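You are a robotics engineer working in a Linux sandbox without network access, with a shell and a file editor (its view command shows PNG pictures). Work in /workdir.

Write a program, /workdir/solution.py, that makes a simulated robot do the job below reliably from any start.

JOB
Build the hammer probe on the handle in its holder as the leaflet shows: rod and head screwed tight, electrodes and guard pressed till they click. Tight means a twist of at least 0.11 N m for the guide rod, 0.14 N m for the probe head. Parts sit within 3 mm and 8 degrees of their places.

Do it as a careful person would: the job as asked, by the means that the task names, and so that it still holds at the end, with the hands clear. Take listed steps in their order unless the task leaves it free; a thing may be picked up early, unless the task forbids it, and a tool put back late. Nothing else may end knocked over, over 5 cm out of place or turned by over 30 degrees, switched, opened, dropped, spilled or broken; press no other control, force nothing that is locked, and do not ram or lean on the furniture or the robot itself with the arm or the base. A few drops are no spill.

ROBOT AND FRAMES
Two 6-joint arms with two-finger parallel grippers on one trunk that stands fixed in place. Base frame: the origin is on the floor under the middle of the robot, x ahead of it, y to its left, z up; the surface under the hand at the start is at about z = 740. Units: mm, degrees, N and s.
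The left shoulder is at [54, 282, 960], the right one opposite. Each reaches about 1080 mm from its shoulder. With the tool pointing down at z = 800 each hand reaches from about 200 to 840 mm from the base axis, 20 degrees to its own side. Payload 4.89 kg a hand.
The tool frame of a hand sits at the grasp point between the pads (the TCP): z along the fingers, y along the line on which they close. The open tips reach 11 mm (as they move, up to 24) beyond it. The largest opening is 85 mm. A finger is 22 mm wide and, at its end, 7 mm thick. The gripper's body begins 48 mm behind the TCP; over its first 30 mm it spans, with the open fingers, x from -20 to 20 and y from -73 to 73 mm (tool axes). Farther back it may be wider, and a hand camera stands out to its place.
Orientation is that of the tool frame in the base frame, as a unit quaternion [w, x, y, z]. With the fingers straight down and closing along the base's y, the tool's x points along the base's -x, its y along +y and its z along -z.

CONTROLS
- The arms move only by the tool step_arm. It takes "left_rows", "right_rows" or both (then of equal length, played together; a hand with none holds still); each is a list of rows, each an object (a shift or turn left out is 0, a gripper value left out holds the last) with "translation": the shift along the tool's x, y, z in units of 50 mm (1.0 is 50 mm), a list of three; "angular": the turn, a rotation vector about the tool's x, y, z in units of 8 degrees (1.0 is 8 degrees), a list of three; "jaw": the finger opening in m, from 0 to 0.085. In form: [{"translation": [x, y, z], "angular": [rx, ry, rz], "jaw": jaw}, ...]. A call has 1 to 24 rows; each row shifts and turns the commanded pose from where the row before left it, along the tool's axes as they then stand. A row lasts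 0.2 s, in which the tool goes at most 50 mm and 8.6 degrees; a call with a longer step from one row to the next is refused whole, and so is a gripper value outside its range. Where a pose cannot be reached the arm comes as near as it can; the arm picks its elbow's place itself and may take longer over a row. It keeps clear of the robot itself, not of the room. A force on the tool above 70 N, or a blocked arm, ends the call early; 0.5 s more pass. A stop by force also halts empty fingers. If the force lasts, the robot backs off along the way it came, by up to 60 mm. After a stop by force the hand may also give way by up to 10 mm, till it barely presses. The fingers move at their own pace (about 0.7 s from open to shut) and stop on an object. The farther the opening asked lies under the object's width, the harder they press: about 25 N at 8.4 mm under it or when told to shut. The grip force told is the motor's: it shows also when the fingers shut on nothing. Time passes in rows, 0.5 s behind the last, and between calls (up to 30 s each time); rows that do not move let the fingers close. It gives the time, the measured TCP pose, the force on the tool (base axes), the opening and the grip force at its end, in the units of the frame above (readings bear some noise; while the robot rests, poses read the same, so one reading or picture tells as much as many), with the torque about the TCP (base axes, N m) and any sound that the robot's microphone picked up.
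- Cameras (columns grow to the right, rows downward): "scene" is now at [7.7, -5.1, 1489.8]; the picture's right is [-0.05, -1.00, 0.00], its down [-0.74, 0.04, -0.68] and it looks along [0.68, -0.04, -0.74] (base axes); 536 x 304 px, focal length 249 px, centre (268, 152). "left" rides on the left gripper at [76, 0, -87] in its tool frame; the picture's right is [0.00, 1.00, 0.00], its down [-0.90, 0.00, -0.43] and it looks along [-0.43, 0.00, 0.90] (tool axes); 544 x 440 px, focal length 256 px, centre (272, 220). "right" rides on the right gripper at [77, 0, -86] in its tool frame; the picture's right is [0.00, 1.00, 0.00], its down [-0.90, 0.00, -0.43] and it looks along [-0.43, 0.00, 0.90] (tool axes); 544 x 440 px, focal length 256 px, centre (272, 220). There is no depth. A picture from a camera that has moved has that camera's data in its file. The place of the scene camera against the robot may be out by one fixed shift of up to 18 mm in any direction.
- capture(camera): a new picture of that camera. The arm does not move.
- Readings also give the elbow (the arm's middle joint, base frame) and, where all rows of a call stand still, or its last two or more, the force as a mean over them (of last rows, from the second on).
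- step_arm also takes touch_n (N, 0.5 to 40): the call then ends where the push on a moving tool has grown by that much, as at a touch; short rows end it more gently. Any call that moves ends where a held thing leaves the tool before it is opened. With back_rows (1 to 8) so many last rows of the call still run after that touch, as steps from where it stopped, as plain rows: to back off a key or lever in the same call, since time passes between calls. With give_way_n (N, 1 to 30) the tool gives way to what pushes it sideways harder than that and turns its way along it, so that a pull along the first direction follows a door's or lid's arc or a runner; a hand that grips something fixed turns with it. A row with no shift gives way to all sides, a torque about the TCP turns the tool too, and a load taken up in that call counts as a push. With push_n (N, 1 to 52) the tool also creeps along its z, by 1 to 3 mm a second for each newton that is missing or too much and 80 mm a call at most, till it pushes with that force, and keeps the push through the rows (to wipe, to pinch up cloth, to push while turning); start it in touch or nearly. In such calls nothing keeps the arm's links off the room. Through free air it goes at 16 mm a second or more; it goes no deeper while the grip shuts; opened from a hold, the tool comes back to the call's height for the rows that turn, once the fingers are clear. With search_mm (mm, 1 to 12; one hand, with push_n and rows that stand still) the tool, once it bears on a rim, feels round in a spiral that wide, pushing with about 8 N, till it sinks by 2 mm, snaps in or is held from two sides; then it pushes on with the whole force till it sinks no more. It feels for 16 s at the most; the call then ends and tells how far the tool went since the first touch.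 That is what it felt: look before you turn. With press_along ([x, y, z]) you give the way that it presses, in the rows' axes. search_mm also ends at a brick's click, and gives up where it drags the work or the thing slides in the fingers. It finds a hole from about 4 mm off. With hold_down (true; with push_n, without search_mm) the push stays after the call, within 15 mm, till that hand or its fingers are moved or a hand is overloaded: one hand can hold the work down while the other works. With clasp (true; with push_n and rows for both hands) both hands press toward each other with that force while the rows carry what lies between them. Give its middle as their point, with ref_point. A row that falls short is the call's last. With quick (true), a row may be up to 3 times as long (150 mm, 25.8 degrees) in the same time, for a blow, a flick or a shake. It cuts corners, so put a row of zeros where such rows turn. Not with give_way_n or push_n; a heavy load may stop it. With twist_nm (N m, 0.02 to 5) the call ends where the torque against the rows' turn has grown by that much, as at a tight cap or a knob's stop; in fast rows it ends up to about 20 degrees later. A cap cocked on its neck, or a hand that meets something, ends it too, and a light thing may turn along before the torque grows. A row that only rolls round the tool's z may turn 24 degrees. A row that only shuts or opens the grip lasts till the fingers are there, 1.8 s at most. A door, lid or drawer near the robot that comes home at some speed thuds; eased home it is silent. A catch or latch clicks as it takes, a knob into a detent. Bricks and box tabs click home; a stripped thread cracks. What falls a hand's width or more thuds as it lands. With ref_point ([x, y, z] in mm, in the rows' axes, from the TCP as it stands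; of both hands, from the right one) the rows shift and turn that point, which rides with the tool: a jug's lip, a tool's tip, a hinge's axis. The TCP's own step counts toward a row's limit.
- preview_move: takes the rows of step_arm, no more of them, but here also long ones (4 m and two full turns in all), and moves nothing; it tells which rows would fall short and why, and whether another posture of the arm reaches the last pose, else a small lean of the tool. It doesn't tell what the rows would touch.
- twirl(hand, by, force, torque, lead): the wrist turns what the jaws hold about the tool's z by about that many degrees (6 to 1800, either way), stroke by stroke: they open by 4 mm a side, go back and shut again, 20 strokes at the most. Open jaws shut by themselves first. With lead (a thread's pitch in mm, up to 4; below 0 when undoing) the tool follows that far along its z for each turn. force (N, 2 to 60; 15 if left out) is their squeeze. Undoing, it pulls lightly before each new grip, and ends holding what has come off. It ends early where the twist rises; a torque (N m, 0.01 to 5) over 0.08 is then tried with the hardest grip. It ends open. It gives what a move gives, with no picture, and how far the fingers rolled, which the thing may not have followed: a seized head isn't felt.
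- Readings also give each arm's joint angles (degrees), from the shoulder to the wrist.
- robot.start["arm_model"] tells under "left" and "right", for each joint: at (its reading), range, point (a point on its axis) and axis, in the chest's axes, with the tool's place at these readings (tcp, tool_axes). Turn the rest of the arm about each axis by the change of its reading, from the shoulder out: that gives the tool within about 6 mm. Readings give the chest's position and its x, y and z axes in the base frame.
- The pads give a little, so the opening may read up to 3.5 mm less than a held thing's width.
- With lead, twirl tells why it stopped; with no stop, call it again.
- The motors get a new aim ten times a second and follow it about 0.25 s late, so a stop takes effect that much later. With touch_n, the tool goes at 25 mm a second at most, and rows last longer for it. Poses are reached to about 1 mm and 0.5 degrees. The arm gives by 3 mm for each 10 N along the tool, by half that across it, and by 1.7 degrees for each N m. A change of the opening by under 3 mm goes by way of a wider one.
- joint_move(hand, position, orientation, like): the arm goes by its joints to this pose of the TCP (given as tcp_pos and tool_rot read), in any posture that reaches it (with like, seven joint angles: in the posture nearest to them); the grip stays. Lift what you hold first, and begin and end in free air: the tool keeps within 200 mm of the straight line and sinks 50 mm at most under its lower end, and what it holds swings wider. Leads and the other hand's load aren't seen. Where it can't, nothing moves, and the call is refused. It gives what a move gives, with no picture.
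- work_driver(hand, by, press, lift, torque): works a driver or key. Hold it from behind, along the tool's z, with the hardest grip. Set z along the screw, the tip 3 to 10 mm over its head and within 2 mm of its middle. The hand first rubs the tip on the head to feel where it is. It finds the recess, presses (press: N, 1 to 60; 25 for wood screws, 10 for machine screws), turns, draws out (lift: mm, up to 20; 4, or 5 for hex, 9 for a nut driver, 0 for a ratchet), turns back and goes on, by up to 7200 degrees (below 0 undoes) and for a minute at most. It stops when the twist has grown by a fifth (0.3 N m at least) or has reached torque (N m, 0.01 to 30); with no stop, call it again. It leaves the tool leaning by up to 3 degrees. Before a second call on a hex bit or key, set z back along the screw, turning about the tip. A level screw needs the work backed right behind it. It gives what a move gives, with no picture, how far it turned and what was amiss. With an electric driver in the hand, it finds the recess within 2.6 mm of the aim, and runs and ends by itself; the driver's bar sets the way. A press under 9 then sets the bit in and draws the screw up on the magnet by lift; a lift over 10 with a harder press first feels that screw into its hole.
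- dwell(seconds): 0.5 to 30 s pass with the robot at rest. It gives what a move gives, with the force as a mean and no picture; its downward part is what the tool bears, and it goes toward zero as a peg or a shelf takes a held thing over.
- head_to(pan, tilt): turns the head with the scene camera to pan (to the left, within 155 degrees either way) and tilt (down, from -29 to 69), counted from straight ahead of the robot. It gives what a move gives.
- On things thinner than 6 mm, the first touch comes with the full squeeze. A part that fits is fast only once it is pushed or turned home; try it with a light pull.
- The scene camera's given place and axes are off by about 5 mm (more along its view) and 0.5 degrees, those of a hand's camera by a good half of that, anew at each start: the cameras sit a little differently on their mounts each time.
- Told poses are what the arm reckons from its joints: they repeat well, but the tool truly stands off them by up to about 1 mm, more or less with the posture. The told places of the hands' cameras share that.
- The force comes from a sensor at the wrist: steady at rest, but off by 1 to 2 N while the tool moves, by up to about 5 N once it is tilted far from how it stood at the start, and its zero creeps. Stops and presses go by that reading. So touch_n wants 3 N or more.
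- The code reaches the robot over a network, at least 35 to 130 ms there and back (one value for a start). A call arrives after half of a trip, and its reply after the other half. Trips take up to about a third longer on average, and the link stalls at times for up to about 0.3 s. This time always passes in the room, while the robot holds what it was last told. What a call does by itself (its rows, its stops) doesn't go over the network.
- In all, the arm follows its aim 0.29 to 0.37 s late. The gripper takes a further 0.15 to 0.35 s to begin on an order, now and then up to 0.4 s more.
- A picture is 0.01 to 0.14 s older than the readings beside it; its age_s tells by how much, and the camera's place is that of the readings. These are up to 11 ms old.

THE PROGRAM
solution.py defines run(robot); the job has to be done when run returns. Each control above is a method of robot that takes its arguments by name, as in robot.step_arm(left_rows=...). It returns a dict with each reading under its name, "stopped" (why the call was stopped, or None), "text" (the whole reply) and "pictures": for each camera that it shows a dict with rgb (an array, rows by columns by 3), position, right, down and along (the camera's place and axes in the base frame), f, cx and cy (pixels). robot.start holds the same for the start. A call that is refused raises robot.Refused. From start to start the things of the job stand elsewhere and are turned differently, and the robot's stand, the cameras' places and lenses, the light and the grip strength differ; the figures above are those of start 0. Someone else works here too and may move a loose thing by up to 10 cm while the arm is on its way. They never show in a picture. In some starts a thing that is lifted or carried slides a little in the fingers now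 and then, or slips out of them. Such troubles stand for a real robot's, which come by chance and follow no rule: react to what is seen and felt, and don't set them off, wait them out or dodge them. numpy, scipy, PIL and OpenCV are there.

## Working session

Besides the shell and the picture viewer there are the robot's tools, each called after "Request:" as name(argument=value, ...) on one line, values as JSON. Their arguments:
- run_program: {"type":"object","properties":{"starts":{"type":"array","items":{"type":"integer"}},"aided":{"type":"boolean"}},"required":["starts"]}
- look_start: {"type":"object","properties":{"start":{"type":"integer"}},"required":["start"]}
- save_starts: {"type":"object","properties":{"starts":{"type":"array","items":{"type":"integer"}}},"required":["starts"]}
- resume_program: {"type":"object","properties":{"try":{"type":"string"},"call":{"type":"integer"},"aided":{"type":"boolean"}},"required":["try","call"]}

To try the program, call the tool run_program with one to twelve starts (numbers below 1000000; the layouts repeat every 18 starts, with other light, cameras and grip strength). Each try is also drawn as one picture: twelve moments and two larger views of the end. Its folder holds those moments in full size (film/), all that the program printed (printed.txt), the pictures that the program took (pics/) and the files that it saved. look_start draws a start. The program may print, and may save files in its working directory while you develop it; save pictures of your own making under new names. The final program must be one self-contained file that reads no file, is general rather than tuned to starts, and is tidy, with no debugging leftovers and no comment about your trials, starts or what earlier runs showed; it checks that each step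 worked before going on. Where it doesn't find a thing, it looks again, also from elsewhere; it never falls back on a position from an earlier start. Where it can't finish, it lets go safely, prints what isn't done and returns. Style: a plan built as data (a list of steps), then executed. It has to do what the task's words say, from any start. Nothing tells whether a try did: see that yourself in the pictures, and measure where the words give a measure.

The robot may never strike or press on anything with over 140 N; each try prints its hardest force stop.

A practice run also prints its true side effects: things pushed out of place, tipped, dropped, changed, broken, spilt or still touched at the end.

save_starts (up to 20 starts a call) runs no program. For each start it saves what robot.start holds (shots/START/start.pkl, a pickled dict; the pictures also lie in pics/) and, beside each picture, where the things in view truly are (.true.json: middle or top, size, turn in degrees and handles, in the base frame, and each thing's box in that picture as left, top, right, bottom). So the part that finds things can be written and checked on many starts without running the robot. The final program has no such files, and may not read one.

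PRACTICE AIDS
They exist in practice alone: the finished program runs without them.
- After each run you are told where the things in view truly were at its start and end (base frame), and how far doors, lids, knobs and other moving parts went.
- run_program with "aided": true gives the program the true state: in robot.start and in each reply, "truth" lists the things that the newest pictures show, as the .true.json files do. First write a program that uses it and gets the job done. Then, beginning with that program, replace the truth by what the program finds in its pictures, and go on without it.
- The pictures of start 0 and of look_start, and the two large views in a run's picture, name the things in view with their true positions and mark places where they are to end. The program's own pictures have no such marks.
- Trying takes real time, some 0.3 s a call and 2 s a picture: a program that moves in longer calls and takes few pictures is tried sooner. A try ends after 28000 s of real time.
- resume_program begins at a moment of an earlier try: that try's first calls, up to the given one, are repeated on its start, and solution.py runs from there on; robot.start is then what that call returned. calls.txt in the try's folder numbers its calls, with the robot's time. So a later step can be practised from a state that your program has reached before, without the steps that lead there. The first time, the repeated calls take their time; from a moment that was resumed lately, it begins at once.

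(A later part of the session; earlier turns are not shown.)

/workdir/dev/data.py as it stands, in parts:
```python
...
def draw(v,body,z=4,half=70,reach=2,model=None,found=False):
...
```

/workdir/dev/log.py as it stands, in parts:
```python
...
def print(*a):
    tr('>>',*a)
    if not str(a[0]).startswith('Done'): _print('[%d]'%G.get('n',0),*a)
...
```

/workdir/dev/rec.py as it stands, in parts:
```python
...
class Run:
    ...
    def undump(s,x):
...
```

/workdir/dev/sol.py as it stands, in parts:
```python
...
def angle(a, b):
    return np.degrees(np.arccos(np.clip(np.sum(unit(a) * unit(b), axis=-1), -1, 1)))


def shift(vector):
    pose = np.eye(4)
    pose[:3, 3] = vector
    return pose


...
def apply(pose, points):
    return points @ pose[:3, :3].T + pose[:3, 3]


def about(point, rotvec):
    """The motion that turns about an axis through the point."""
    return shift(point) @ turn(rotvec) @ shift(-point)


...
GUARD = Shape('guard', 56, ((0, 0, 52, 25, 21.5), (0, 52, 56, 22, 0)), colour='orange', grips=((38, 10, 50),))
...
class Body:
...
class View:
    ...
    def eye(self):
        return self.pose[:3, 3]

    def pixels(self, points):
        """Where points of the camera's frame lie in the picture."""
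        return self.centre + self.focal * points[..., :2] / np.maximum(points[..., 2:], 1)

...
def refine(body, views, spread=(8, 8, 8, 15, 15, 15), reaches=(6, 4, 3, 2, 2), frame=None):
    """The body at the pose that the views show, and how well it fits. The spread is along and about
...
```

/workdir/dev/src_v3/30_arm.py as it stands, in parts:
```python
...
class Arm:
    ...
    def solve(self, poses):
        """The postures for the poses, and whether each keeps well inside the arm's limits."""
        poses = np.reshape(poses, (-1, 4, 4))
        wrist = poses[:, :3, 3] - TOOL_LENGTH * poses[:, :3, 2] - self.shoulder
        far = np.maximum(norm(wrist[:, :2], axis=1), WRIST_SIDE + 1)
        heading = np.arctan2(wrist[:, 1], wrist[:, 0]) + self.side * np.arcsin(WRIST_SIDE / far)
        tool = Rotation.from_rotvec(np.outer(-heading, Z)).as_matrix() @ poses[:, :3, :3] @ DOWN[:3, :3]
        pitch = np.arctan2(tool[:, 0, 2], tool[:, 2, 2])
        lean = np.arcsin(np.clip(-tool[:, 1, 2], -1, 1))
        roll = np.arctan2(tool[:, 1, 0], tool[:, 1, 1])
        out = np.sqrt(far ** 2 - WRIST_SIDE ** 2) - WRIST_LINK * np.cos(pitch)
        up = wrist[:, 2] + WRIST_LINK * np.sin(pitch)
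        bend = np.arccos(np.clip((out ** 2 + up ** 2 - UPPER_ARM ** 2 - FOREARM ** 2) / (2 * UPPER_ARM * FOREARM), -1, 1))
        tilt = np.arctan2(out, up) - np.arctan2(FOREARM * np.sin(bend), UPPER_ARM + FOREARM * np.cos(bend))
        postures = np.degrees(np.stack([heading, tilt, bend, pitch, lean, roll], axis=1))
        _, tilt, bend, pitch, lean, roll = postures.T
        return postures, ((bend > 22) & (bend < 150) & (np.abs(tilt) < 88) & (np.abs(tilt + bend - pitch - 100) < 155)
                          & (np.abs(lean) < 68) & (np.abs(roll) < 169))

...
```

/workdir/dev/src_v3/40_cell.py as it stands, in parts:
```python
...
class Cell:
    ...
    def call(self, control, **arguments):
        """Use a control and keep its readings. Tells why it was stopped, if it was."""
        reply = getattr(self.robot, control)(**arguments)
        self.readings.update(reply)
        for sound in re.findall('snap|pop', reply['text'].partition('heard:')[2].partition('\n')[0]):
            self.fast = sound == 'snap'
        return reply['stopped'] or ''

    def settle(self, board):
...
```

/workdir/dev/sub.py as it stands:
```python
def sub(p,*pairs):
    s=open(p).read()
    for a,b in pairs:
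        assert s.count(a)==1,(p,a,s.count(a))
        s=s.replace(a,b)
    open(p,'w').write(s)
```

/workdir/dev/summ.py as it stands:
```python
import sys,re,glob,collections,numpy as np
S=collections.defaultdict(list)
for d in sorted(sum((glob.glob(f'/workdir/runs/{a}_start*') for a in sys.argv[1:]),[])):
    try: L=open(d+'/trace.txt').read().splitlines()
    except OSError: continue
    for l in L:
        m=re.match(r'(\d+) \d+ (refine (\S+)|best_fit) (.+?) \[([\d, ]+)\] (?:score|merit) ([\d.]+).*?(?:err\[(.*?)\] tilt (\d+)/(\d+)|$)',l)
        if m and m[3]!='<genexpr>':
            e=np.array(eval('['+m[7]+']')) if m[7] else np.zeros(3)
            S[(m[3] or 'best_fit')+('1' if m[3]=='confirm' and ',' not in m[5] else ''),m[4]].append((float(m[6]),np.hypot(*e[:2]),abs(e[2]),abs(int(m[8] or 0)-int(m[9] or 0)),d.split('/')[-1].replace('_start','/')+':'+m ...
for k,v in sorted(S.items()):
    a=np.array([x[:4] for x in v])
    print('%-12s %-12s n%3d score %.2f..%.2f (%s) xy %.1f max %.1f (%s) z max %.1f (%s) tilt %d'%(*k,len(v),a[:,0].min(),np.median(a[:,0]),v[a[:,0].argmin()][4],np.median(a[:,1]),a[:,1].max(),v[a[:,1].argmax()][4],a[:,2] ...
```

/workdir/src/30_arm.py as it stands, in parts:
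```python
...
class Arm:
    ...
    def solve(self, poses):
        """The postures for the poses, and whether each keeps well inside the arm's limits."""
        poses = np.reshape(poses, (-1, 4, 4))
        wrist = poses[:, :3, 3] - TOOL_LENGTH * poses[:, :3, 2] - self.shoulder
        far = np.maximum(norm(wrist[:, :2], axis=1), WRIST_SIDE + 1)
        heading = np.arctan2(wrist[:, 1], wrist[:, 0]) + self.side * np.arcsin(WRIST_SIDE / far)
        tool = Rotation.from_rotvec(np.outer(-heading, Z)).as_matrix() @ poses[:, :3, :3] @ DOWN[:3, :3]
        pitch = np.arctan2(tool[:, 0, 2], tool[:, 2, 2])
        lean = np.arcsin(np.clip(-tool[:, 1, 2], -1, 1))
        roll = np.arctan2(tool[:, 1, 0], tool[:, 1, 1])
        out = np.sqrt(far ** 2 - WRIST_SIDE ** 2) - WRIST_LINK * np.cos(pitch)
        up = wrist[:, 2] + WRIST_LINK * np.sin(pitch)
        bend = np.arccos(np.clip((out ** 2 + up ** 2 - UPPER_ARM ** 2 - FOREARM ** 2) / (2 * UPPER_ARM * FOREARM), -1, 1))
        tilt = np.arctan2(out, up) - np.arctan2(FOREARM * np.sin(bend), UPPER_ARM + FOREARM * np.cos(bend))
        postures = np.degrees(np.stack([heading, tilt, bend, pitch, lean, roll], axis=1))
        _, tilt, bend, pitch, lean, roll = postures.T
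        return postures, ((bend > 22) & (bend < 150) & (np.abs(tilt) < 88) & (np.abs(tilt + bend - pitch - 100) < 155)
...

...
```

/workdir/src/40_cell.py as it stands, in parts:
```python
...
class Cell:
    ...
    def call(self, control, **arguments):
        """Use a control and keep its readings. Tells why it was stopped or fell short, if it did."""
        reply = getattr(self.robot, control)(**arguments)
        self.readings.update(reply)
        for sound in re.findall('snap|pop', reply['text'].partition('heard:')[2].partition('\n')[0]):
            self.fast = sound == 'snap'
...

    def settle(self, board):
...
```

Request:
run_program(starts=[0], aided=true)

```text
start 0: the program ran to its end; ended at 44 s after 368 calls; force stops 0; side effects: none; picture: runs/025_start0/film.png
truly, at the start (base frame, mm): rubber buffer middle [520.0, 53.0, 755.0], turned -22.0 degrees; rubber buffer middle [744.0, -243.0, 755.0], turned -27.0 degrees; slide weight middle [783.0, 93.0, 780.0], turned 144.0 degrees; guide rod middle [589.0, 193.0, 771.0], turned 0.0 degrees; probe head middle [763.0, 162.0, 763.0], turned 96.0 degrees; electrode middle [800.0, 27.0, 771.0], turned 33.0 degrees; electrode middle [588.0, -78.0, 771.0], turned 41.0 degrees; electrode guard middle [864.0, 56.0, 774.0], turned -30.0 degrees; folded teal t-shirt middle [623.0, -408.0, 771.0], turned -89.0 degrees; folded teal t-shirt middle [617.0, -403.0, 750.0], turned -91.0 degrees; probe handle middle [710.0, 30.0, 788.0], turned -90.0 degrees; red long-sleeved top middle [750.0, 448.0, 768.0], its own corners (two of the hem, then the upper outer ends) [[763.0, 364.0, 744.0], [719.0, 373.0, 741.0], [677.0, 452.0, 755.0], [748.0, 508.0, 755.0]], the middle of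 its top edge [669.0, 469.0, 753.0], 15% lying open; hammer probe parts board middle [680.0, 30.0, 761.0], turned -90.0 degrees; yellow t-shirt middle [843.0, -395.0, 769.0], its own corners (two of the hem, then the upper outer ends) [[892.0, -415.0, 742.0], [826.0, -410.0, 741.0], [758.0, -416.0, 741.0], [909.0, -357.0, 741.0]], the middle of its top edge [789.0, -380.0, 762.0], 20% lying open
truly, at the end (base frame, mm): rubber buffer middle [520.0, 53.0, 755.0], turned -22.0 degrees; rubber buffer middle [744.0, -243.0, 755.0], turned -27.0 degrees; slide weight middle [783.0, 93.0, 780.0], turned 144.0 degrees; guide rod middle [589.0, 193.0, 771.0], turned 0.0 degrees; probe head middle [763.0, 162.0, 763.0], turned 96.0 degrees; electrode middle [800.0, 27.0, 771.0], turned 33.0 degrees; electrode middle [588.0, -78.0, 771.0], turned 41.0 degrees; electrode guard middle [864.0, 56.0, 774.0], turned -30.0 degrees; folded teal t-shirt middle [623.0, -408.0, 771.0], turned -89.0 degrees; folded teal t-shirt middle [617.0, -403.0, 750.0], turned -91.0 degrees; probe handle middle [710.0, 30.0, 788.0], turned -90.0 degrees; red long-sleeved top middle [750.0, 448.0, 768.0], its own corners (two of the hem, then the upper outer ends) [[763.0, 364.0, 744.0], [719.0, 373.0, 741.0], [677.0, 452.0, 755.0], [748.0, 508.0, 755.0]], the middle of its top edge [669.0, 469.0, 753.0], 15% lying open; hammer probe parts board middle [680.0, 30.0, 761.0], turned -90.0 degrees; yellow t-shirt middle [843.0, -395.0, 769.0], its own corners (two of the hem, then the upper outer ends) [[892.0, -415.0, 742.0], [826.0, -410.0, 741.0], [758.0, -416.0, 741.0], [909.0, -357.0, 741.0]], the middle of its top edge [789.0, -380.0, 762.0], 20% lying open
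left hand would fall short: row 15 (row 15: the arm would meet the robot's body; short by 15.0 mm and 3.0 degrees; no clear posture reaches the last pose from here; it does with the tool turned by [-3.0, -5.0, -14.0] degrees about the base axes)
l  40  1 .. 70 62 62 62 66 70 .. .. .. .. .. .. 70 62 62 62 66 70 .. .. .. ..
l  40 -1 .. .. .. .. .. .. .. .. .. .. .. .. .. .. .. .. .. .. .. .. .. .. ..
l 100  1 .. 62 58 58 62 66 70 .. .. .. .. .. .. 62 58 58 62 66 70 .. .. .. ..
l 100 -1 .. .. .. .. .. .. .. .. .. .. .. .. .. .. .. .. .. .. .. .. .. .. ..
l 160  1 .. 70 58 58 58 62 70 .. .. .. .. .. .. 66 58 58 58 62 70 .. .. .. ..
l 160 -1 .. .. .. .. .. .. .. .. .. .. .. .. .. .. .. .. .. .. .. .. .. .. ..
l 220  1 70 66 66 66 66 66 .. .. .. .. .. .. 70 66 66 66 66 66 .. .. .. .. ..
l 220 -1 .. .. .. .. .. .. .. .. .. .. .. .. .. .. .. .. .. .. .. .. .. .. ..
r  40  1 .. .. .. .. .. .. .. .. .. .. .. .. .. .. .. .. .. .. .. .. .. .. ..
r  40 -1 .. .. .. .. 70 66 62 62 62 70 .. .. .. .. .. .. 70 66 62 62 62 70 ..
r 100  1 .. .. .. .. .. .. .. .. .. .. .. .. .. .. .. .. .. .. .. .. .. .. ..
r 100 -1 .. .. .. .. 70 66 62 58 58 62 .. .. .. .. .. .. 70 66 62 58 58 62 ..
r 160  1 .. .. .. .. .. .. .. .. .. .. .. .. .. .. .. .. .. .. .. .. .. .. ..
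r 160 -1 .. .. .. .. 70 62 58 58 58 66 .. .. .. .. .. .. 70 62 58 58 58 .. ..
r 220  1 .. .. .. .. .. .. .. .. .. .. .. .. .. .. .. .. .. .. .. .. .. .. ..
r 220 -1 .. .. .. .. .. 66 66 66 66 66 70 .. .. .. .. .. .. 66 66 66 66 66 70
```

```bash
cd /workdir && cat > /tmp/e.py <<'EOF'
from sub import sub
sub('/workdir/src/30_arm.py',
("& (np.abs(lean) < 68) & (np.abs(roll) < 169))","& (self.side * lean > -68) & (self.side * lean < 54) & (np.abs(roll) < 169))"))
sub('/workdir/src/40_cell.py',
("""        return reply['stopped'] or ''
""","""        return reply['stopped'] or 'out of reach' * ('out of reach' in reply['text'])
"""),
("Tells why it was stopped, if it was.","Tells why it was stopped or fell short, if it did."))
EOF
dev/py /tmp/e.py; awk '$1>=481 && $1<=522' runs/024_start54/trace.txt | cut -c1-200 | sed 's/stopped in row/sir/; s/(left hand): the force on the tool changed//'; echo ...; awk '$1>=1040 && $1<=1066' runs/024_start54/trace.txt | cut -c1-200| sed 's/stopped in row/sir/; s/(left hand): the force on the tool changed//'
```

```text
481 831    r 14   p [649.8, -76.6, 1077.3] F [-0.9, 2.4, 0.2] Tz -0.4 oF [-0.3, 0.6, 0.9] -0.03 gap 30.3 0.0 
482 832    l 2   p [706.7, 30.3, 1078.8] F [-0.7, 0.5, 0.3] Tz -0.04 oF [-0.8, 2.5, 0.7] -0.39 gap 49.2 35.8 
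484 832 refine sight_load guard [483, 484] score 0.30 moved [1.5, 0.0, -3.9] 4.7 err[-0.3, 0.2, 1.5] tilt 4/1 yaw 13/-14.0
484 832 refine sight_probe probe [483, 484] score 0.48 moved [0.0, 0.0, 0.8] 0.1 err[-0.0, 0.6, 0.8] tilt 0/0 yaw 29/-90.0
485 834    l 3   p [702.6, 30.2, 1069.9] F [0.0, 0.6, 1.4] Tz -0.03 oF [-0.6, 2.7, 0.4] -0.39 gap 49.2 36.5 
487 834 refine sight_load guard [486, 487] score 0.32 moved [1.0, -0.0, -0.7] 0.2 err[1.3, 0.1, 0.4] tilt 0/5 yaw 14/-13.0
487 834 refine sight_probe probe [486, 487] score 0.46 moved [-0.3, -0.3, 0.3] 0.0 err[-0.3, 0.4, 1.1] tilt 0/0 yaw 29/-90.0
488 838    r 14   p [479.1, -379.4, 1031.7] F [0.5, 0.5, -0.1] Tz -0.02 oF [-0.5, 0.3, 1.2] -0.03 gap 30.3 0.0 
489 840    l 5   p [701.3, 30.4, 1062.0] F [-0.8, 0.6, 1.1] Tz -0.04 oF [0.1, 0.3, -0.6] -0.01 gap 49.2 36.4 
490 844    l 13 {'touch_n': 4}  p [702.5, 29.8, 1037.2] F [-0.7, 0.7, 0.6] Tz -0.04 oF [0.0, 0.5, -0.6] 0.0 gap 49.2 36.2 
491 846    l 8 {'touch_n': 5}  p [701.6, 30.0, 1009.0] F [-0.8, 0.6, 2.7] Tz -0.03 oF [-0.3, 0.0, 0.1] -0.01 gap 49.2 36.2 sir 8  
492 848    l 6 {'touch_n': 4}  p [701.1, 30.2, 1008.9] F [-0.9, 1.2, 1.8] Tz -0.09 oF [-0.4, 0.0, 0.0] -0.01 gap 49.2 36.0 sir 5  
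493 849    l 6 {'touch_n': 4}  p [701.0, 29.8, 1008.9] F [-0.7, 0.8, 1.9] Tz -0.04 oF [0.1, 0.1, 0.0] -0.01 gap 49.2 36.1 sir 5  
494 851    l 6 {'touch_n': 4}  p [701.2, 30.2, 1008.9] F [-0.5, 0.2, 2.8] Tz -0.05 oF [0.4, 0.2, 0.0] 0.0 gap 49.2 36.6 sir 4  
494 851 holds 
495 853    l 6   p [701.1, 30.6, 1009.8] F [-0.8, 0.5, 1.1] Tz -0.03 oF [-0.1, 0.0, 0.4] 0.0 gap 49.2 36.1 
496 855    l 6   p [702.1, 30.4, 1011.8] F [-0.7, 0.2, 0.5] Tz -0.02 oF [-0.1, 0.1, -0.1] 0.0 gap 49.2 36.3 
497 857    l 6   p [701.0, 30.6, 1013.6] F [-1.2, 0.1, 0.3] Tz -0.02 oF [0.3, 0.3, 0.0] 0.0 gap 49.2 36.3 
498 858    l 6   p [701.2, 30.5, 1015.3] F [-0.9, 0.4, 0.9] Tz -0.04 oF [0.3, 0.0, 0.1] -0.01 gap 49.2 36.0 
499 860    l 6   p [701.4, 30.5, 1017.3] F [-0.9, 1.7, 1.0] Tz -0.13 oF [0.1, 0.1, -0.2] -0.03 gap 49.2 35.9 
499 860 holds -> 0.0
500 864    l 12   p [701.4, 30.5, 1083.2] F [-0.6, 0.5, 0.7] Tz -0.05 oF [0.6, -0.3, -0.4] -0.02 gap 49.2 36.5 
500 864 watch 
501 867    r 14   p [648.9, -77.1, 1077.9] F [-0.9, 2.4, 0.4] Tz -0.39 oF [-0.5, 1.1, 0.7] -0.09 gap 30.3 0.0 
502 868    l 2   p [701.1, 30.5, 1084.2] F [-0.4, 0.6, 0.0] Tz -0.05 oF [-0.7, 2.4, 0.7] -0.37 gap 49.2 35.7 
504 868 refine sight_load guard [503, 504] score 0.35 moved [-0.8, -0.2, -1.0] 1.1 err[1.2, 0.1, -0.2] tilt 1/6 yaw 14/-12.0
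504 868 refine sight_probe probe [503, 504] score 0.47 moved [0.1, -0.1, -0.1] 0.0 err[-0.2, 0.3, 1.0] tilt 0/0 yaw 29/-90.0
505 870    l 3   p [703.3, 30.5, 1071.4] F [-0.4, 0.7, 1.3] Tz -0.04 oF [-0.8, 2.6, 0.7] -0.4 gap 49.2 36.2 
507 870 refine sight_load guard [506, 507] score 0.35 moved [-0.5, -0.1, 0.2] 0.6 err[1.3, -0.1, 0.0] tilt 1/5 yaw 14/-13.0
507 870 refine sight_probe probe [506, 507] score 0.46 moved [-0.0, -0.0, -0.0] 0.1 err[-0.2, 0.2, 1.0] tilt 0/0 yaw 29/-90.0
508 874    r 14   p [479.4, -380.6, 1027.7] F [0.6, 0.7, 0.1] Tz -0.01 oF [-0.5, 0.3, 0.3] -0.02 gap 30.3 0.0 
509 876    l 5   p [704.5, 30.5, 1063.7] F [-0.6, 0.3, 0.8] Tz -0.03 oF [0.3, 0.3, -0.4] -0.01 gap 49.2 35.9 
510 879    l 14 {'touch_n': 4}  p [703.9, 30.3, 1036.5] F [-0.8, 0.9, 0.9] Tz -0.06 oF [-0.2, 0.1, -0.1] -0.01 gap 49.2 36.2 
511 882    l 8 {'touch_n': 5}  p [703.2, 30.1, 1009.7] F [-1.0, 0.0, 2.1] Tz 0.0 oF [-0.4, 0.1, 0.2] -0.01 gap 49.2 35.7 sir 8  
512 884    l 6 {'touch_n': 4}  p [702.8, 30.3, 1009.7] F [-1.2, 0.0, 2.1] Tz -0.01 oF [0.0, -0.4, 0.3] -0.01 gap 49.2 35.6 sir 5  
513 885    l 6 {'touch_n': 4}  p [703.0, 30.2, 1009.7] F [-0.8, 0.3, 2.4] Tz -0.02 oF [-0.1, 0.1, -0.3] 0.0 gap 49.2 35.7 sir 5  
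514 887    l 6 {'touch_n': 4}  p [702.7, 30.8, 1009.6] F [-0.6, 1.0, 2.5] Tz -0.09 oF [0.2, 0.2, 0.2] 0.01 gap 49.2 36.3 sir 5  
514 887 holds 
515 889    l 6   p [703.3, 30.8, 1010.6] F [-1.2, 0.7, 1.6] Tz -0.05 oF [0.0, 0.0, 0.1] -0.01 gap 49.2 36.0 
516 890    l 6   p [703.1, 30.7, 1012.7] F [-0.4, 0.5, 0.6] Tz -0.06 oF [0.1, -0.4, -0.2] -0.01 gap 49.2 35.9 
517 892    l 6   p [703.4, 30.6, 1013.5] F [-0.3, 0.8, 0.0] Tz -0.06 oF [0.1, -0.3, -0.2] -0.01 gap 49.2 36.0 
518 894    l 6   p [703.2, 30.9, 1015.5] F [-0.7, 0.7, 0.8] Tz -0.06 oF [-0.1, -0.1, 0.2] 0.0 gap 49.2 36.0 
519 896    l 6   p [703.3, 30.7, 1017.1] F [0.0, 0.1, 0.5] Tz -0.02 oF [0.1, -0.2, 0.3] -0.01 gap 49.2 35.8 
519 896 holds -> 0.0
520 899    l 12   p [703.4, 30.6, 1084.5] F [-1.4, 1.1, 0.9] Tz -0.09 oF [-0.1, -0.2, 0.1] 0.01 gap 49.2 36.8 
520 899 watch 
521 903    r 14   p [649.4, -76.0, 1077.9] F [-0.4, 2.1, 0.7] Tz -0.33 oF [-0.7, 1.2, 1.2] -0.09 gap 30.3 0.1 
522 904    l 2   p [703.5, 30.8, 1084.3] F [-0.7, 0.7, 1.1] Tz -0.06 oF [-0.9, 2.3, 0.7] -0.4 gap 49.2 36.4 
...
1040 1812    r 14   p [480.5, -380.2, 1029.8] F [-0.1, -0.3, -0.1] Tz 0.02 oF [0.0, 0.9, 0.2] -0.06 gap 30.3 0.0 
1041 1814    l 5   p [710.1, 28.5, 1065.1] F [-0.7, 1.5, 0.8] Tz -0.08 oF [0.1, -0.4, 0.5] 0.01 gap 48.9 35.6 
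1042 1818    l 13 {'touch_n': 4}  p [710.1, 28.8, 1039.1] F [-0.6, 0.6, 1.2] Tz -0.04 oF [-0.2, -0.4, 1.1] 0.0 gap 48.9 35.9 
1043 1820    l 8 {'touch_n': 5}  p [710.8, 28.9, 1010.5] F [-0.8, 1.3, 3.8] Tz -0.06 oF [0.2, -0.8, 0.8] 0.01 gap 48.9 35.7 
1044 1822    l 5 {'touch_n': 4}  p [710.6, 28.9, 1010.6] F [-0.2, 1.3, 2.1] Tz -0.06 oF [-0.2, -0.9, 0.7] -0.01 gap 48.9 35.8 sir 4  
1045 1823    l 5 {'touch_n': 4}  p [710.3, 28.9, 1010.5] F [-0.3, 1.9, 2.1] Tz -0.09 oF [-0.1, -0.4, 0.2] 0.01 gap 48.9 34.8 sir 4  
1046 1825    l 5 {'touch_n': 4}  p [710.0, 28.9, 1010.5] F [0.1, 2.5, 2.3] Tz -0.12 oF [0.2, -0.2, 0.6] 0.01 gap 48.9 35.4 sir 4  
1046 1825 holds 
1047 1826    l 6   p [711.0, 28.8, 1011.5] F [-0.1, 2.0, 1.1] Tz -0.11 oF [0.1, -0.5, 0.2] 0.0 gap 48.9 35.6 
1048 1828    l 6   p [710.8, 28.9, 1013.1] F [0.2, 1.4, 0.3] Tz -0.09 oF [0.3, -0.6, -0.2] 0.01 gap 48.9 35.8 
1049 1830    l 6   p [711.0, 28.8, 1015.0] F [-0.5, 1.5, -0.1] Tz -0.1 oF [-0.1, -0.5, 0.4] 0.01 gap 48.9 36.4 
1050 1832    l 6   p [711.0, 28.5, 1016.5] F [-0.2, 1.2, -0.2] Tz -0.09 oF [-0.1, -0.7, 0.5] -0.01 gap 48.9 35.9 
1051 1834    l 6   p [711.1, 28.9, 1017.3] F [-0.3, 1.4, -0.1] Tz -0.1 oF [-0.3, -0.1, -0.1] -0.01 gap 48.9 35.9 
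1051 1834 holds -> 0.0
1052 1837    l 12   p [711.0, 28.7, 1086.3] F [0.5, 0.8, -0.3] Tz -0.08 oF [-0.3, -0.1, 0.1] 0.0 gap 48.9 35.6 
1052 1837 watch 
1053 1842    r 17   p [729.2, -74.0, 1101.9] F [-0.7, 1.2, 0.6] Tz -0.1 oF [0.2, 1.2, 0.4] -0.08 gap 30.3 0.1 
1054 1843    l 2   p [711.1, 28.6, 1086.1] F [0.2, 1.1, 0.2] Tz -0.07 oF [-0.9, 1.1, 0.7] -0.12 gap 48.9 35.9 
1056 1843 refine sight_load guard [1055, 1056] score 0.34 moved [-0.1, 0.0, 0.3] 0.1 err[0.5, -0.2, 0.4] tilt 0/4 yaw 14/-12.0
1056 1843 refine sight_probe probe [1055, 1056] score 0.53 moved [0.1, 0.2, -0.4] 0.1 err[0.3, 0.2, 0.7] tilt 0/0 yaw 30/-89.0
1057 1844    l 3   p [711.7, 30.0, 1073.1] F [-0.3, 1.1, 1.2] Tz -0.08 oF [-0.2, 1.3, 1.1] -0.04 gap 48.9 35.4 
1059 1844 refine sight_load guard [1058, 1059] score 0.34 moved [-0.7, -0.1, 1.3] 1.2 err[-0.3, -0.1, 1.7] tilt 2/4 yaw 15/-12.0
1059 1844 refine sight_probe probe [1058, 1059] score 0.52 moved [0.1, -0.1, -0.1] 0.1 err[0.5, 0.1, 0.6] tilt 0/0 yaw 30/-89.0
1060 1849    r 17   p [479.0, -380.2, 1029.8] F [0.3, 0.0, 0.6] Tz 0.0 oF [-0.3, 1.1, 1.1] -0.08 gap 30.3 0.1 
1061 1851    l 6   p [712.1, 31.0, 1062.8] F [0.2, 1.7, 1.2] Tz -0.08 oF [0.3, -0.3, 0.4] 0.01 gap 48.9 35.6 
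1062 1854    l 13 {'touch_n': 4}  p [711.4, 31.3, 1036.8] F [0.5, 0.5, 0.6] Tz -0.03 oF [0.4, -0.2, 0.4] 0.02 gap 48.9 34.9 
1063 1857    l 8 {'touch_n': 5}  p [711.9, 31.1, 1010.2] F [-0.5, 1.2, 1.5] Tz -0.07 oF [-0.1, -0.4, 0.7] 0.02 gap 48.9 35.4 sir 8  
1064 1858    l 6 {'touch_n': 4}  p [711.2, 31.1, 1009.3] F [-0.9, 1.1, 0.8] Tz -0.06 oF [0.1, -0.5, 0.3] 0.02 gap 48.9 35.4 sir 5   heard: snap
1064 1858 let_go 
1065 1860    l 1  jaw 68.0 p [712.3, 31.2, 1009.3] F [-0.1, 1.8, 0.7] Tz -0.11 oF [0.1, -0.4, 0.4] 0.01 gap 68.1 0.1 
1066 1862    l 6   p [712.0, 31.3, 1075.9] F [0.3, 1.6, 0.6] Tz -0.09 oF [0.0, -0.6, 0.6] 0.0 gap 68.1 0.1 
1066 1862 examine 
```

```bash
cd /workdir && dev/py dev/summ.py 023 024 | cut -c1-150; dev/py dev/rec.py 024/54:484:sight_load:3:90
```

```text
best_fit     buffer       n 29 score 0.28..0.50 (024/53:268) xy 0.8 max 1.5 (024/52:240) z max 1.4 (024/54:215) tilt 1
best_fit     electrode    n 46 score 0.12..0.54 (024/55:458) xy 0.8 max 1.7 (024/59:547) z max 2.5 (024/59:567) tilt 4
best_fit     guard        n 12 score 0.37..0.42 (024/61:456) xy 0.7 max 1.4 (024/58:509) z max 1.3 (024/52:486) tilt 1
best_fit     guide rod    n 15 score 0.25..0.34 (024/59:40) xy 0.8 max 5.0 (024/59:40) z max 15.6 (024/59:40) tilt 3
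best_fit     probe head   n 15 score 0.30..0.45 (024/61:247) xy 0.6 max 1.1 (024/59:284) z max 1.6 (024/59:284) tilt 1
best_fit     slide weight n 13 score 0.35..0.45 (024/59:215) xy 0.3 max 1.3 (024/57:205) z max 0.6 (023/48:184) tilt 0
confirm      buffer       n 57 score 0.39..0.52 (024/53:271) xy 0.7 max 1.7 (024/52:245) z max 1.4 (024/54:218) tilt 1
confirm      electrode    n 74 score 0.26..0.41 (024/61:395) xy 0.7 max 1.4 (024/60:419) z max 2.2 (024/59:366) tilt 4
confirm      guard        n 26 score 0.42..0.48 (024/61:462) xy 0.6 max 1.4 (024/58:511) z max 1.3 (024/52:492) tilt 1
confirm      guide rod    n 52 score 0.24..0.40 (024/52:62) xy 0.8 max 3.0 (024/52:59) z max 2.5 (024/58:74) tilt 4
confirm      probe head   n 30 score 0.30..0.46 (024/61:253) xy 0.6 max 1.2 (024/59:290) z max 1.6 (024/59:290) tilt 1
confirm      slide weight n 26 score 0.45..0.56 (024/53:204) xy 0.3 max 1.2 (024/57:207) z max 0.6 (023/48:187) tilt 0
confirm1     buffer       n 58 score 0.01..0.50 (024/52:155) xy 0.9 max 98.0 (024/52:155) z max 2.0 (024/61:146) tilt 2
confirm1     electrode    n 74 score 0.24..0.39 (024/53:440) xy 0.7 max 1.7 (024/52:461) z max 2.5 (024/59:369) tilt 4
confirm1     guard        n 26 score 0.39..0.49 (024/55:534) xy 0.7 max 1.6 (024/58:514) z max 1.3 (024/52:489) tilt 1
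confirm1     guide rod    n 52 score 0.22..0.42 (024/52:62) xy 0.7 max 3.5 (024/52:59) z max 3.2 (023/48:42) tilt 4
confirm1     probe head   n 30 score 0.29..0.41 (024/61:253) xy 0.7 max 1.5 (024/59:290) z max 1.3 (024/59:287) tilt 1
confirm1     slide weight n 26 score 0.40..0.54 (024/53:204) xy 0.4 max 1.1 (023/48:187) z max 1.2 (024/55:219) tilt 1
examine      buffer       n 29 score 0.01..0.37 (024/55:164) xy 0.9 max 236.5 (024/55:164) z max 200.4 (024/52:161) tilt 179
examine      electrode    n 47 score 0.00..0.40 (024/59:382) xy 1.5 max 223.0 (024/59:401) z max 245.8 (024/59:382) tilt 87
examine      guard        n 13 score 0.02..0.43 (024/58:494) xy 0.9 max 121.7 (024/53:545) z max 254.9 (024/53:545) tilt 87
examine      guide rod    n 15 score 0.05..0.31 (024/58:57) xy 0.8 max 205.7 (024/58:57) z max 125.0 (024/56:59) tilt 93
examine      probe head   n 14 score 0.01..0.45 (024/55:304) xy 0.8 max 180.4 (024/56:345) z max 203.9 (024/55:304) tilt 9
examine      slide weight n 13 score 0.06..0.37 (024/57:190) xy 0.8 max 177.9 (024/57:190) z max 194.8 (024/57:190) tilt 1
sight_load   buffer       n 46 score 0.30..0.41 (024/57:156) xy 0.8 max 1.7 (024/61:229) z max 1.6 (023/48:163) tilt 179
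sight_load   electrode    n 45 score 0.25..0.34 (024/59:429) xy 0.8 max 2.3 (024/60:358) z max 1.3 (023/48:362) tilt 3
sight_load   guard        n 75 score 0.19..0.35 (024/60:466) xy 0.9 max 2.1 (024/52:501) z max 6.9 (024/60:466) tilt 5
sight_load   guide rod    n 36 score 0.26..0.39 (024/57:74) xy 0.8 max 3.2 (024/52:57) z max 2.6 (024/54:76) tilt 4
sight_load   probe head   n 24 score 0.28..0.35 (024/55:335) xy 0.6 max 1.6 (024/57:295) z max 1.3 (024/55:335) tilt 3
sight_load   slide weight n 22 score 0.15..0.47 (024/55:234) xy 0.6 max 1.6 (024/55:234) z max 11.0 (024/55:231) tilt 3
sight_probe  handle       n 39 score 0.24..0.37 (024/57:71) xy 0.5 max 1.5 (024/57:74) z max 1.0 (024/59:45) tilt 1
sight_probe  probe        n328 score 0.27..0.46 (024/61:486) xy 0.6 max 3.4 (024/59:432) z max 2.4 (024/59:234) tilt 1
```

View /tmp/m.png

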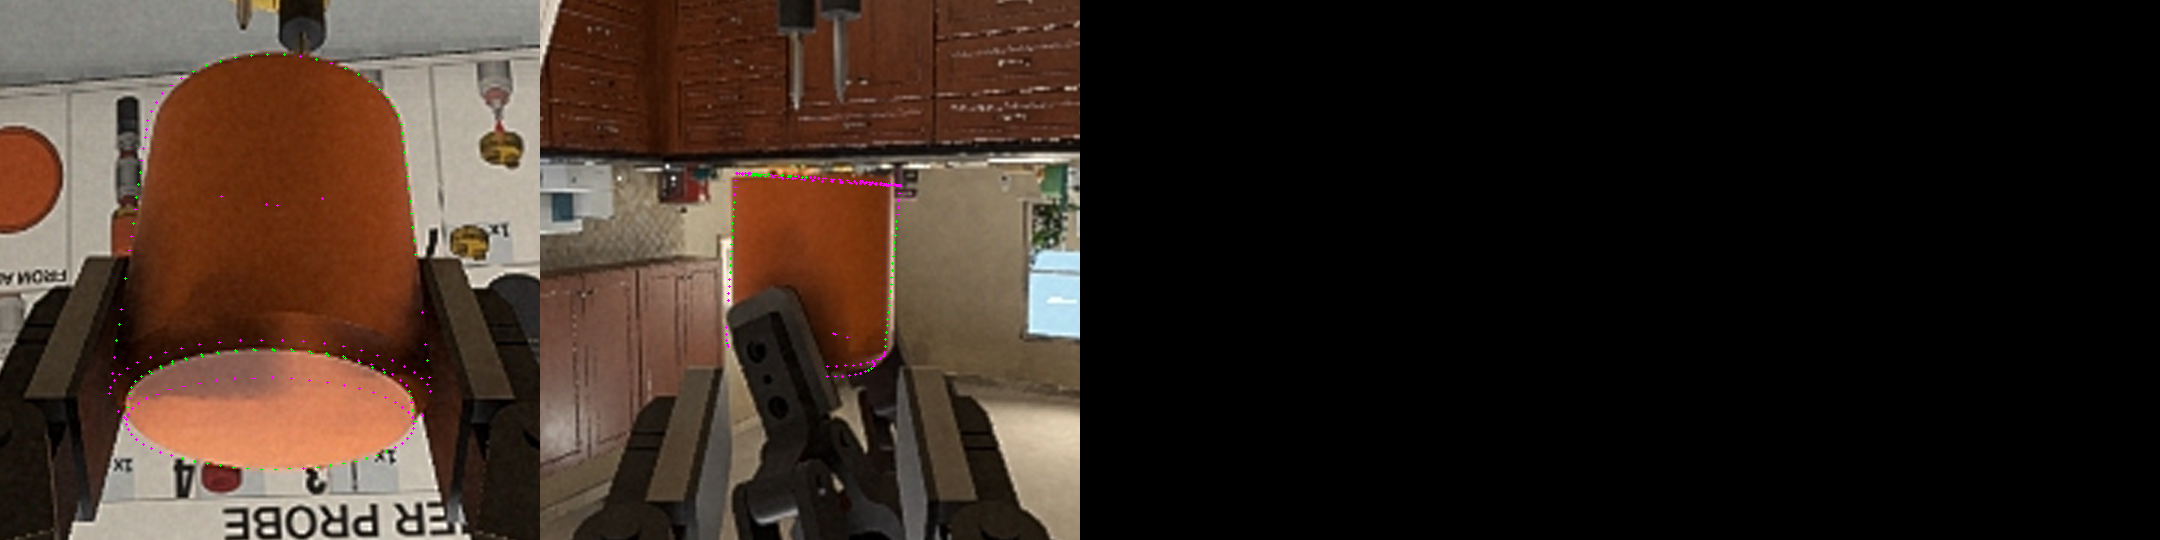

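```bash
cd /workdir && cat dev/rec.py | head -40; cat > dev/t_guard.py <<'EOF'
import glob,dataclasses
from rec import *
EOF
```

```text
import pickle,types,cv2,numpy as np
import sol
from sol import *
from data import mont,draw,cell_of
KNOWN={s.name:s for s in(HANDLE,ROD,BUFFER,WEIGHT,HEAD,ELECTRODE,GUARD)}
class Run:
    def __init__(s,run,start):
        d=pickle.load(open(f'/workdir/runs/{run}_start{start}/rec.pkl','rb')); s.__dict__.update(d); s.by={r[0]:r for r in s.rec}
        s.cell=Cell(types.SimpleNamespace(start=s.start))
    def readings(s,n):
        r=dict(s.start)
        for k,c,a,o in s.rec:
            if k>n: break
            if c!='capture': r.update(o)
        return r
    def view(s,idx,mount=None,screens=None):
        n,k,a,o=s.by[idx]; pic=dict(o['pic']); pic['rgb']=cv2.imdecode(pic['rgb'],1)
        arm=s.cell.arms[a['camera']=='right']
        if mount is not None: arm.mount=mount
        v=View(pic,arm); v.raw=pic['rgb']; v.idx=idx; v.truth=o.get('truth')
        if screens is not None: v.screens=screens
        return v
    def undump(s,x):
        if isinstance(x,tuple):
            if x[0]=='view': return s.view(x[1],x[3],x[4])
            if x[0]=='body': return Body(KNOWN.get(x[1][0]) or Shape(*x[1]),x[2])
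            if x[0]=='shape': return KNOWN[x[1]]
            if x[0]=='cell':
                c=s.cell; c.settle(x[1]); c.probe=s.undump(x[2]); c.loose=s.undump(x[3]); return c
        if isinstance(x,list): return [s.undump(y) for y in x]
        return x
    def show(s,n,who=None,z=3,half=60):
        ims=[]
        for e in s.vis:
            if e[2]==n and e[0]!='find_parts' and (who is None or e[1]==who):
                views=s.undump(e[3])[-1]; b=s.undump(e[6])
                if b: ims+=[draw(v,b,z,half) for v in views[-2:]]
        return ims
if __name__=='__main__':
    import sys
```

```bash
cd /workdir && cat > dev/t_guard.py <<'EOF'
import glob,dataclasses,re
from rec import *
cases=[]
for d in sorted(glob.glob('/workdir/runs/02[34]_start*')):
    run,st=re.findall(r'(\d+)_start(\d+)',d)[0]; R=Run(run,st); k=0
    for e in R.vis:
        if e[0]=='refine' and e[1]=='confirm' and e[6][1][0]=='guard' and len(e[3][1])==4 and k<1:
            cases.append((R,e)); k+=1
def mk(zs,rt,cone): 
    return dataclasses.replace(GUARD,tubes=((0,0,zs,25,21.5),(0,zs,56,rt,0))) if not cone else dataclasses.replace(GUARD,tubes=((0,0,zs,25,21.5),(0,55.6,56,rt,0)))
data=[(R,e) for R,e in cases]
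for cone in (0,1):
  for zs in (44,46,47,48,49,50,52):
    row=[]
    for rt in (21,22,23):
        sh=mk(zs,rt,cone); sc=[]
        for R,e in data:
            if not hasattr(R,'vw'): R.vw=R.undump(e[3])[1]
            sc.append(refine(Body(sh,e[6][2]),R.vw,(2,2,2,3,3,3),(3,2,2))[1])
        row.append('%.3f'%np.mean(sc))
    print(cone,zs,row,flush=True)
R,e=data[0]
ims=[draw(v,Body(GUARD,e[6][2]),4,70) for v in R.vw[:2]]+[cv2.resize(np.ascontiguousarray(v.raw[max(0,int(p[1])-70):int(p[1])+70,max(0,int(p[0])-70):int(p[0])+70]),None,fx=4,fy=4,interpolation=cv2.INTER_CUBIC)[...,::-1] for v in R.vw[:2] for p in [v.pixels(apply(inv(v.pose),Body(GUARD,e[6][2]).middle))]]
cv2.imwrite('/tmp/m.png',np.hstack([cv2.resize(i,(400,400)) for i in ims[2:]]))
EOF
dev/py dev/t_guard.py
```

```text
0 44 ['0.267', '0.383', '0.339']
0 46 ['0.278', '0.395', '0.341']
0 47 ['0.282', '0.404', '0.349']
0 48 ['0.287', '0.404', '0.358']
0 49 ['0.308', '0.402', '0.360']
0 50 ['0.343', '0.418', '0.363']
0 52 ['0.339', '0.467', '0.383']
1 44 ['0.243', '0.336', '0.286']
1 46 ['0.244', '0.348', '0.294']
1 47 ['0.252', '0.358', '0.305']
1 48 ['0.252', '0.361', '0.303']
1 49 ['0.262', '0.370', '0.313']
1 50 ['0.295', '0.394', '0.333']
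1 52 ['0.300', '0.444', '0.355']
```

View /tmp/m.png

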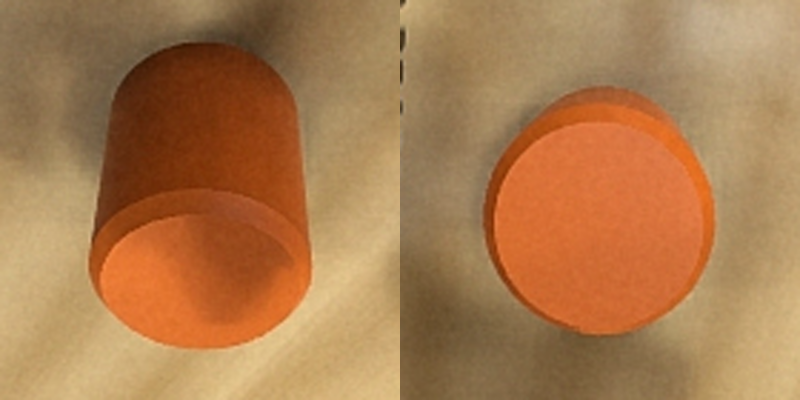

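```bash
cd /workdir && cat > dev/t_load.py <<'EOF'
import glob,re,collections
from rec import *
from multiprocessing import Pool
NAMES={'guide rod':'guide rod','buffer':'rubber buffer','slide weight':'slide weight','probe head':'probe head','electrode':'electrode','guard':'electrode guard'}
SP=(2,0.5,3,0.5,4,0.5)
def base(b,v,f): return refine(b,v,SP,(7,5,3,2,2),f)
def two(b,v,f): return max((refine(b,v,SP,r,f) for r in((3,2,2),(7,5,3,2,2))),key=lambda p:p[1])
def multi(b,v,f):
    moves=[np.eye(4),shift(-6*Z),shift(-12*Z),about(f[:3,3],6*f[:3,1]),about(f[:3,3],-6*f[:3,1])]
    return max([refine(Body(b.shape,m@b.pose),v,SP,(4,3,2,2),f) for m in moves],key=lambda p:p[1])
def multi2(b,v,f):
    moves=[np.eye(4),shift(6*f[:3,2]),shift(12*f[:3,2]),about(f[:3,3],6*f[:3,1]),about(f[:3,3],-6*f[:3,1])]
    return max([base(b,v,f)]+[refine(Body(b.shape,m@b.pose),v,SP,(3,2,2),f) for m in moves],key=lambda p:p[1])
V=dict(base=base,two=two,multi=multi,multi2=multi2)
def one(d):
    run,st=re.findall(r'(\d+)_start(\d+)',d)[0]; R=Run(run,st); out=[]
    for e in R.vis:
        if e[0]=='refine' and e[1]=='sight_load':
            b,v=R.undump(e[3]); f=e[4][2]
            T=[t for w in v for t in (w.truth or []) if t['name']==NAMES[b.shape.name]]
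            if not T: continue
            t=min(T,key=lambda t:norm(b.middle-t['centre']))
            r={}
            for k,fn in V.items():
                o,s=fn(b,v,f); er=o.middle-t['centre']; ti=angle(o.axis,Z)
                r[k]=(norm(er[:2]),abs(er[2]),min(abs(ti-t['tilt']),abs(180-ti-t['tilt'])),s)
            out.append((b.shape.name,'%s/%s:%d'%(run,st,e[2]),r))
    return out
with Pool(2) as p: O=sum(p.map(one,sorted(glob.glob('/workdir/runs/02[34]_start*')+glob.glob('/workdir/runs/01[89]_start*'))),[])
for name in NAMES:
    C=[o for o in O if o[0]==name]
    for k in V:
        a=np.array([o[2][k] for o in C])
        print('%-12s %-7s n%d xy %.2f max %.1f z %.2f max %.1f tilt %.2f max %.1f n>2.5: %d score %.3f'%(name,k,len(a),a[:,0].mean(),a[:,0].max(),a[:,1].mean(),a[:,1].max(),a[:,2].mean(),a[:,2].max(),(a[:,2]>2.5).sum(),a[:,3].mean()),C[a[:,2].argmax()][1])
EOF
time dev/py dev/t_load.py
```

```text
guide rod    base    n88 xy 0.84 max 3.2 z 0.73 max 2.6 tilt 0.55 max 4.2 n>2.5: 1 score 0.371 024/52:57
guide rod    two     n88 xy 0.84 max 3.2 z 0.73 max 3.1 tilt 0.53 max 4.2 n>2.5: 1 score 0.375 024/52:57
guide rod    multi   n88 xy 0.82 max 3.7 z 0.78 max 3.8 tilt 0.53 max 1.9 n>2.5: 0 score 0.370 018/2:72
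guide rod    multi2  n88 xy 0.80 max 2.6 z 0.70 max 3.1 tilt 0.49 max 1.5 n>2.5: 0 score 0.376 024/52:78
buffer       base    n106 xy 0.76 max 1.8 z 0.49 max 2.1 tilt 0.74 max 4.5 n>2.5: 4 score 0.408 019/35:237
buffer       two     n106 xy 0.77 max 1.8 z 0.50 max 2.1 tilt 0.75 max 4.8 n>2.5: 4 score 0.410 019/35:237
buffer       multi   n106 xy 0.80 max 2.0 z 0.54 max 3.0 tilt 0.85 max 4.5 n>2.5: 6 score 0.408 024/52:189
buffer       multi2  n106 xy 0.79 max 1.8 z 0.51 max 2.1 tilt 0.81 max 4.8 n>2.5: 5 score 0.411 019/35:237
slide weight base    n54 xy 0.62 max 1.6 z 0.76 max 11.0 tilt 0.46 max 3.2 n>2.5: 1 score 0.476 024/55:231
slide weight two     n54 xy 0.61 max 1.6 z 0.77 max 11.3 tilt 0.42 max 2.2 n>2.5: 0 score 0.477 024/55:234
slide weight multi   n54 xy 0.60 max 1.4 z 0.44 max 1.7 tilt 0.37 max 0.9 n>2.5: 0 score 0.489 024/60:209
slide weight multi2  n54 xy 0.59 max 1.4 z 0.43 max 1.8 tilt 0.39 max 1.1 n>2.5: 0 score 0.489 024/60:209
probe head   base    n50 xy 0.77 max 1.8 z 0.50 max 3.5 tilt 0.47 max 3.1 n>2.5: 1 score 0.363 024/52:294
probe head   two     n50 xy 0.77 max 1.8 z 0.50 max 3.5 tilt 0.47 max 3.1 n>2.5: 1 score 0.364 024/52:294
probe head   multi   n50 xy 0.74 max 1.7 z 0.43 max 1.5 tilt 0.42 max 0.9 n>2.5: 0 score 0.370 019/31:283
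probe head   multi2  n50 xy 0.75 max 1.7 z 0.42 max 1.2 tilt 0.43 max 0.9 n>2.5: 0 score 0.371 024/53:324
electrode    base    n120 xy 0.93 max 2.5 z 0.51 max 1.4 tilt 1.16 max 4.3 n>2.5: 16 score 0.354 018/0:405
electrode    two     n120 xy 0.92 max 2.5 z 0.51 max 1.4 tilt 1.21 max 4.3 n>2.5: 16 score 0.357 018/0:405
electrode    multi   n120 xy 1.04 max 3.2 z 0.61 max 10.5 tilt 1.57 max 5.3 n>2.5: 29 score 0.359 019/29:393
electrode    multi2  n120 xy 1.01 max 3.2 z 0.51 max 1.7 tilt 1.51 max 5.7 n>2.5: 26 score 0.360 018/3:322
guard        base    n101 xy 0.84 max 2.1 z 0.57 max 7.0 tilt 2.60 max 5.0 n>2.5: 57 score 0.389 024/54:770
guard        two     n101 xy 0.86 max 2.1 z 0.57 max 7.0 tilt 2.59 max 5.0 n>2.5: 57 score 0.390 024/54:770
guard        multi   n101 xy 0.65 max 3.5 z 0.45 max 2.2 tilt 0.49 max 6.7 n>2.5: 3 score 0.441 024/54:893
guard        multi2  n101 xy 0.62 max 2.1 z 0.43 max 1.5 tilt 0.46 max 4.8 n>2.5: 3 score 0.436 024/54:893
real	1m6.545s
user	2m5.646s
sys	0m2.341s
```

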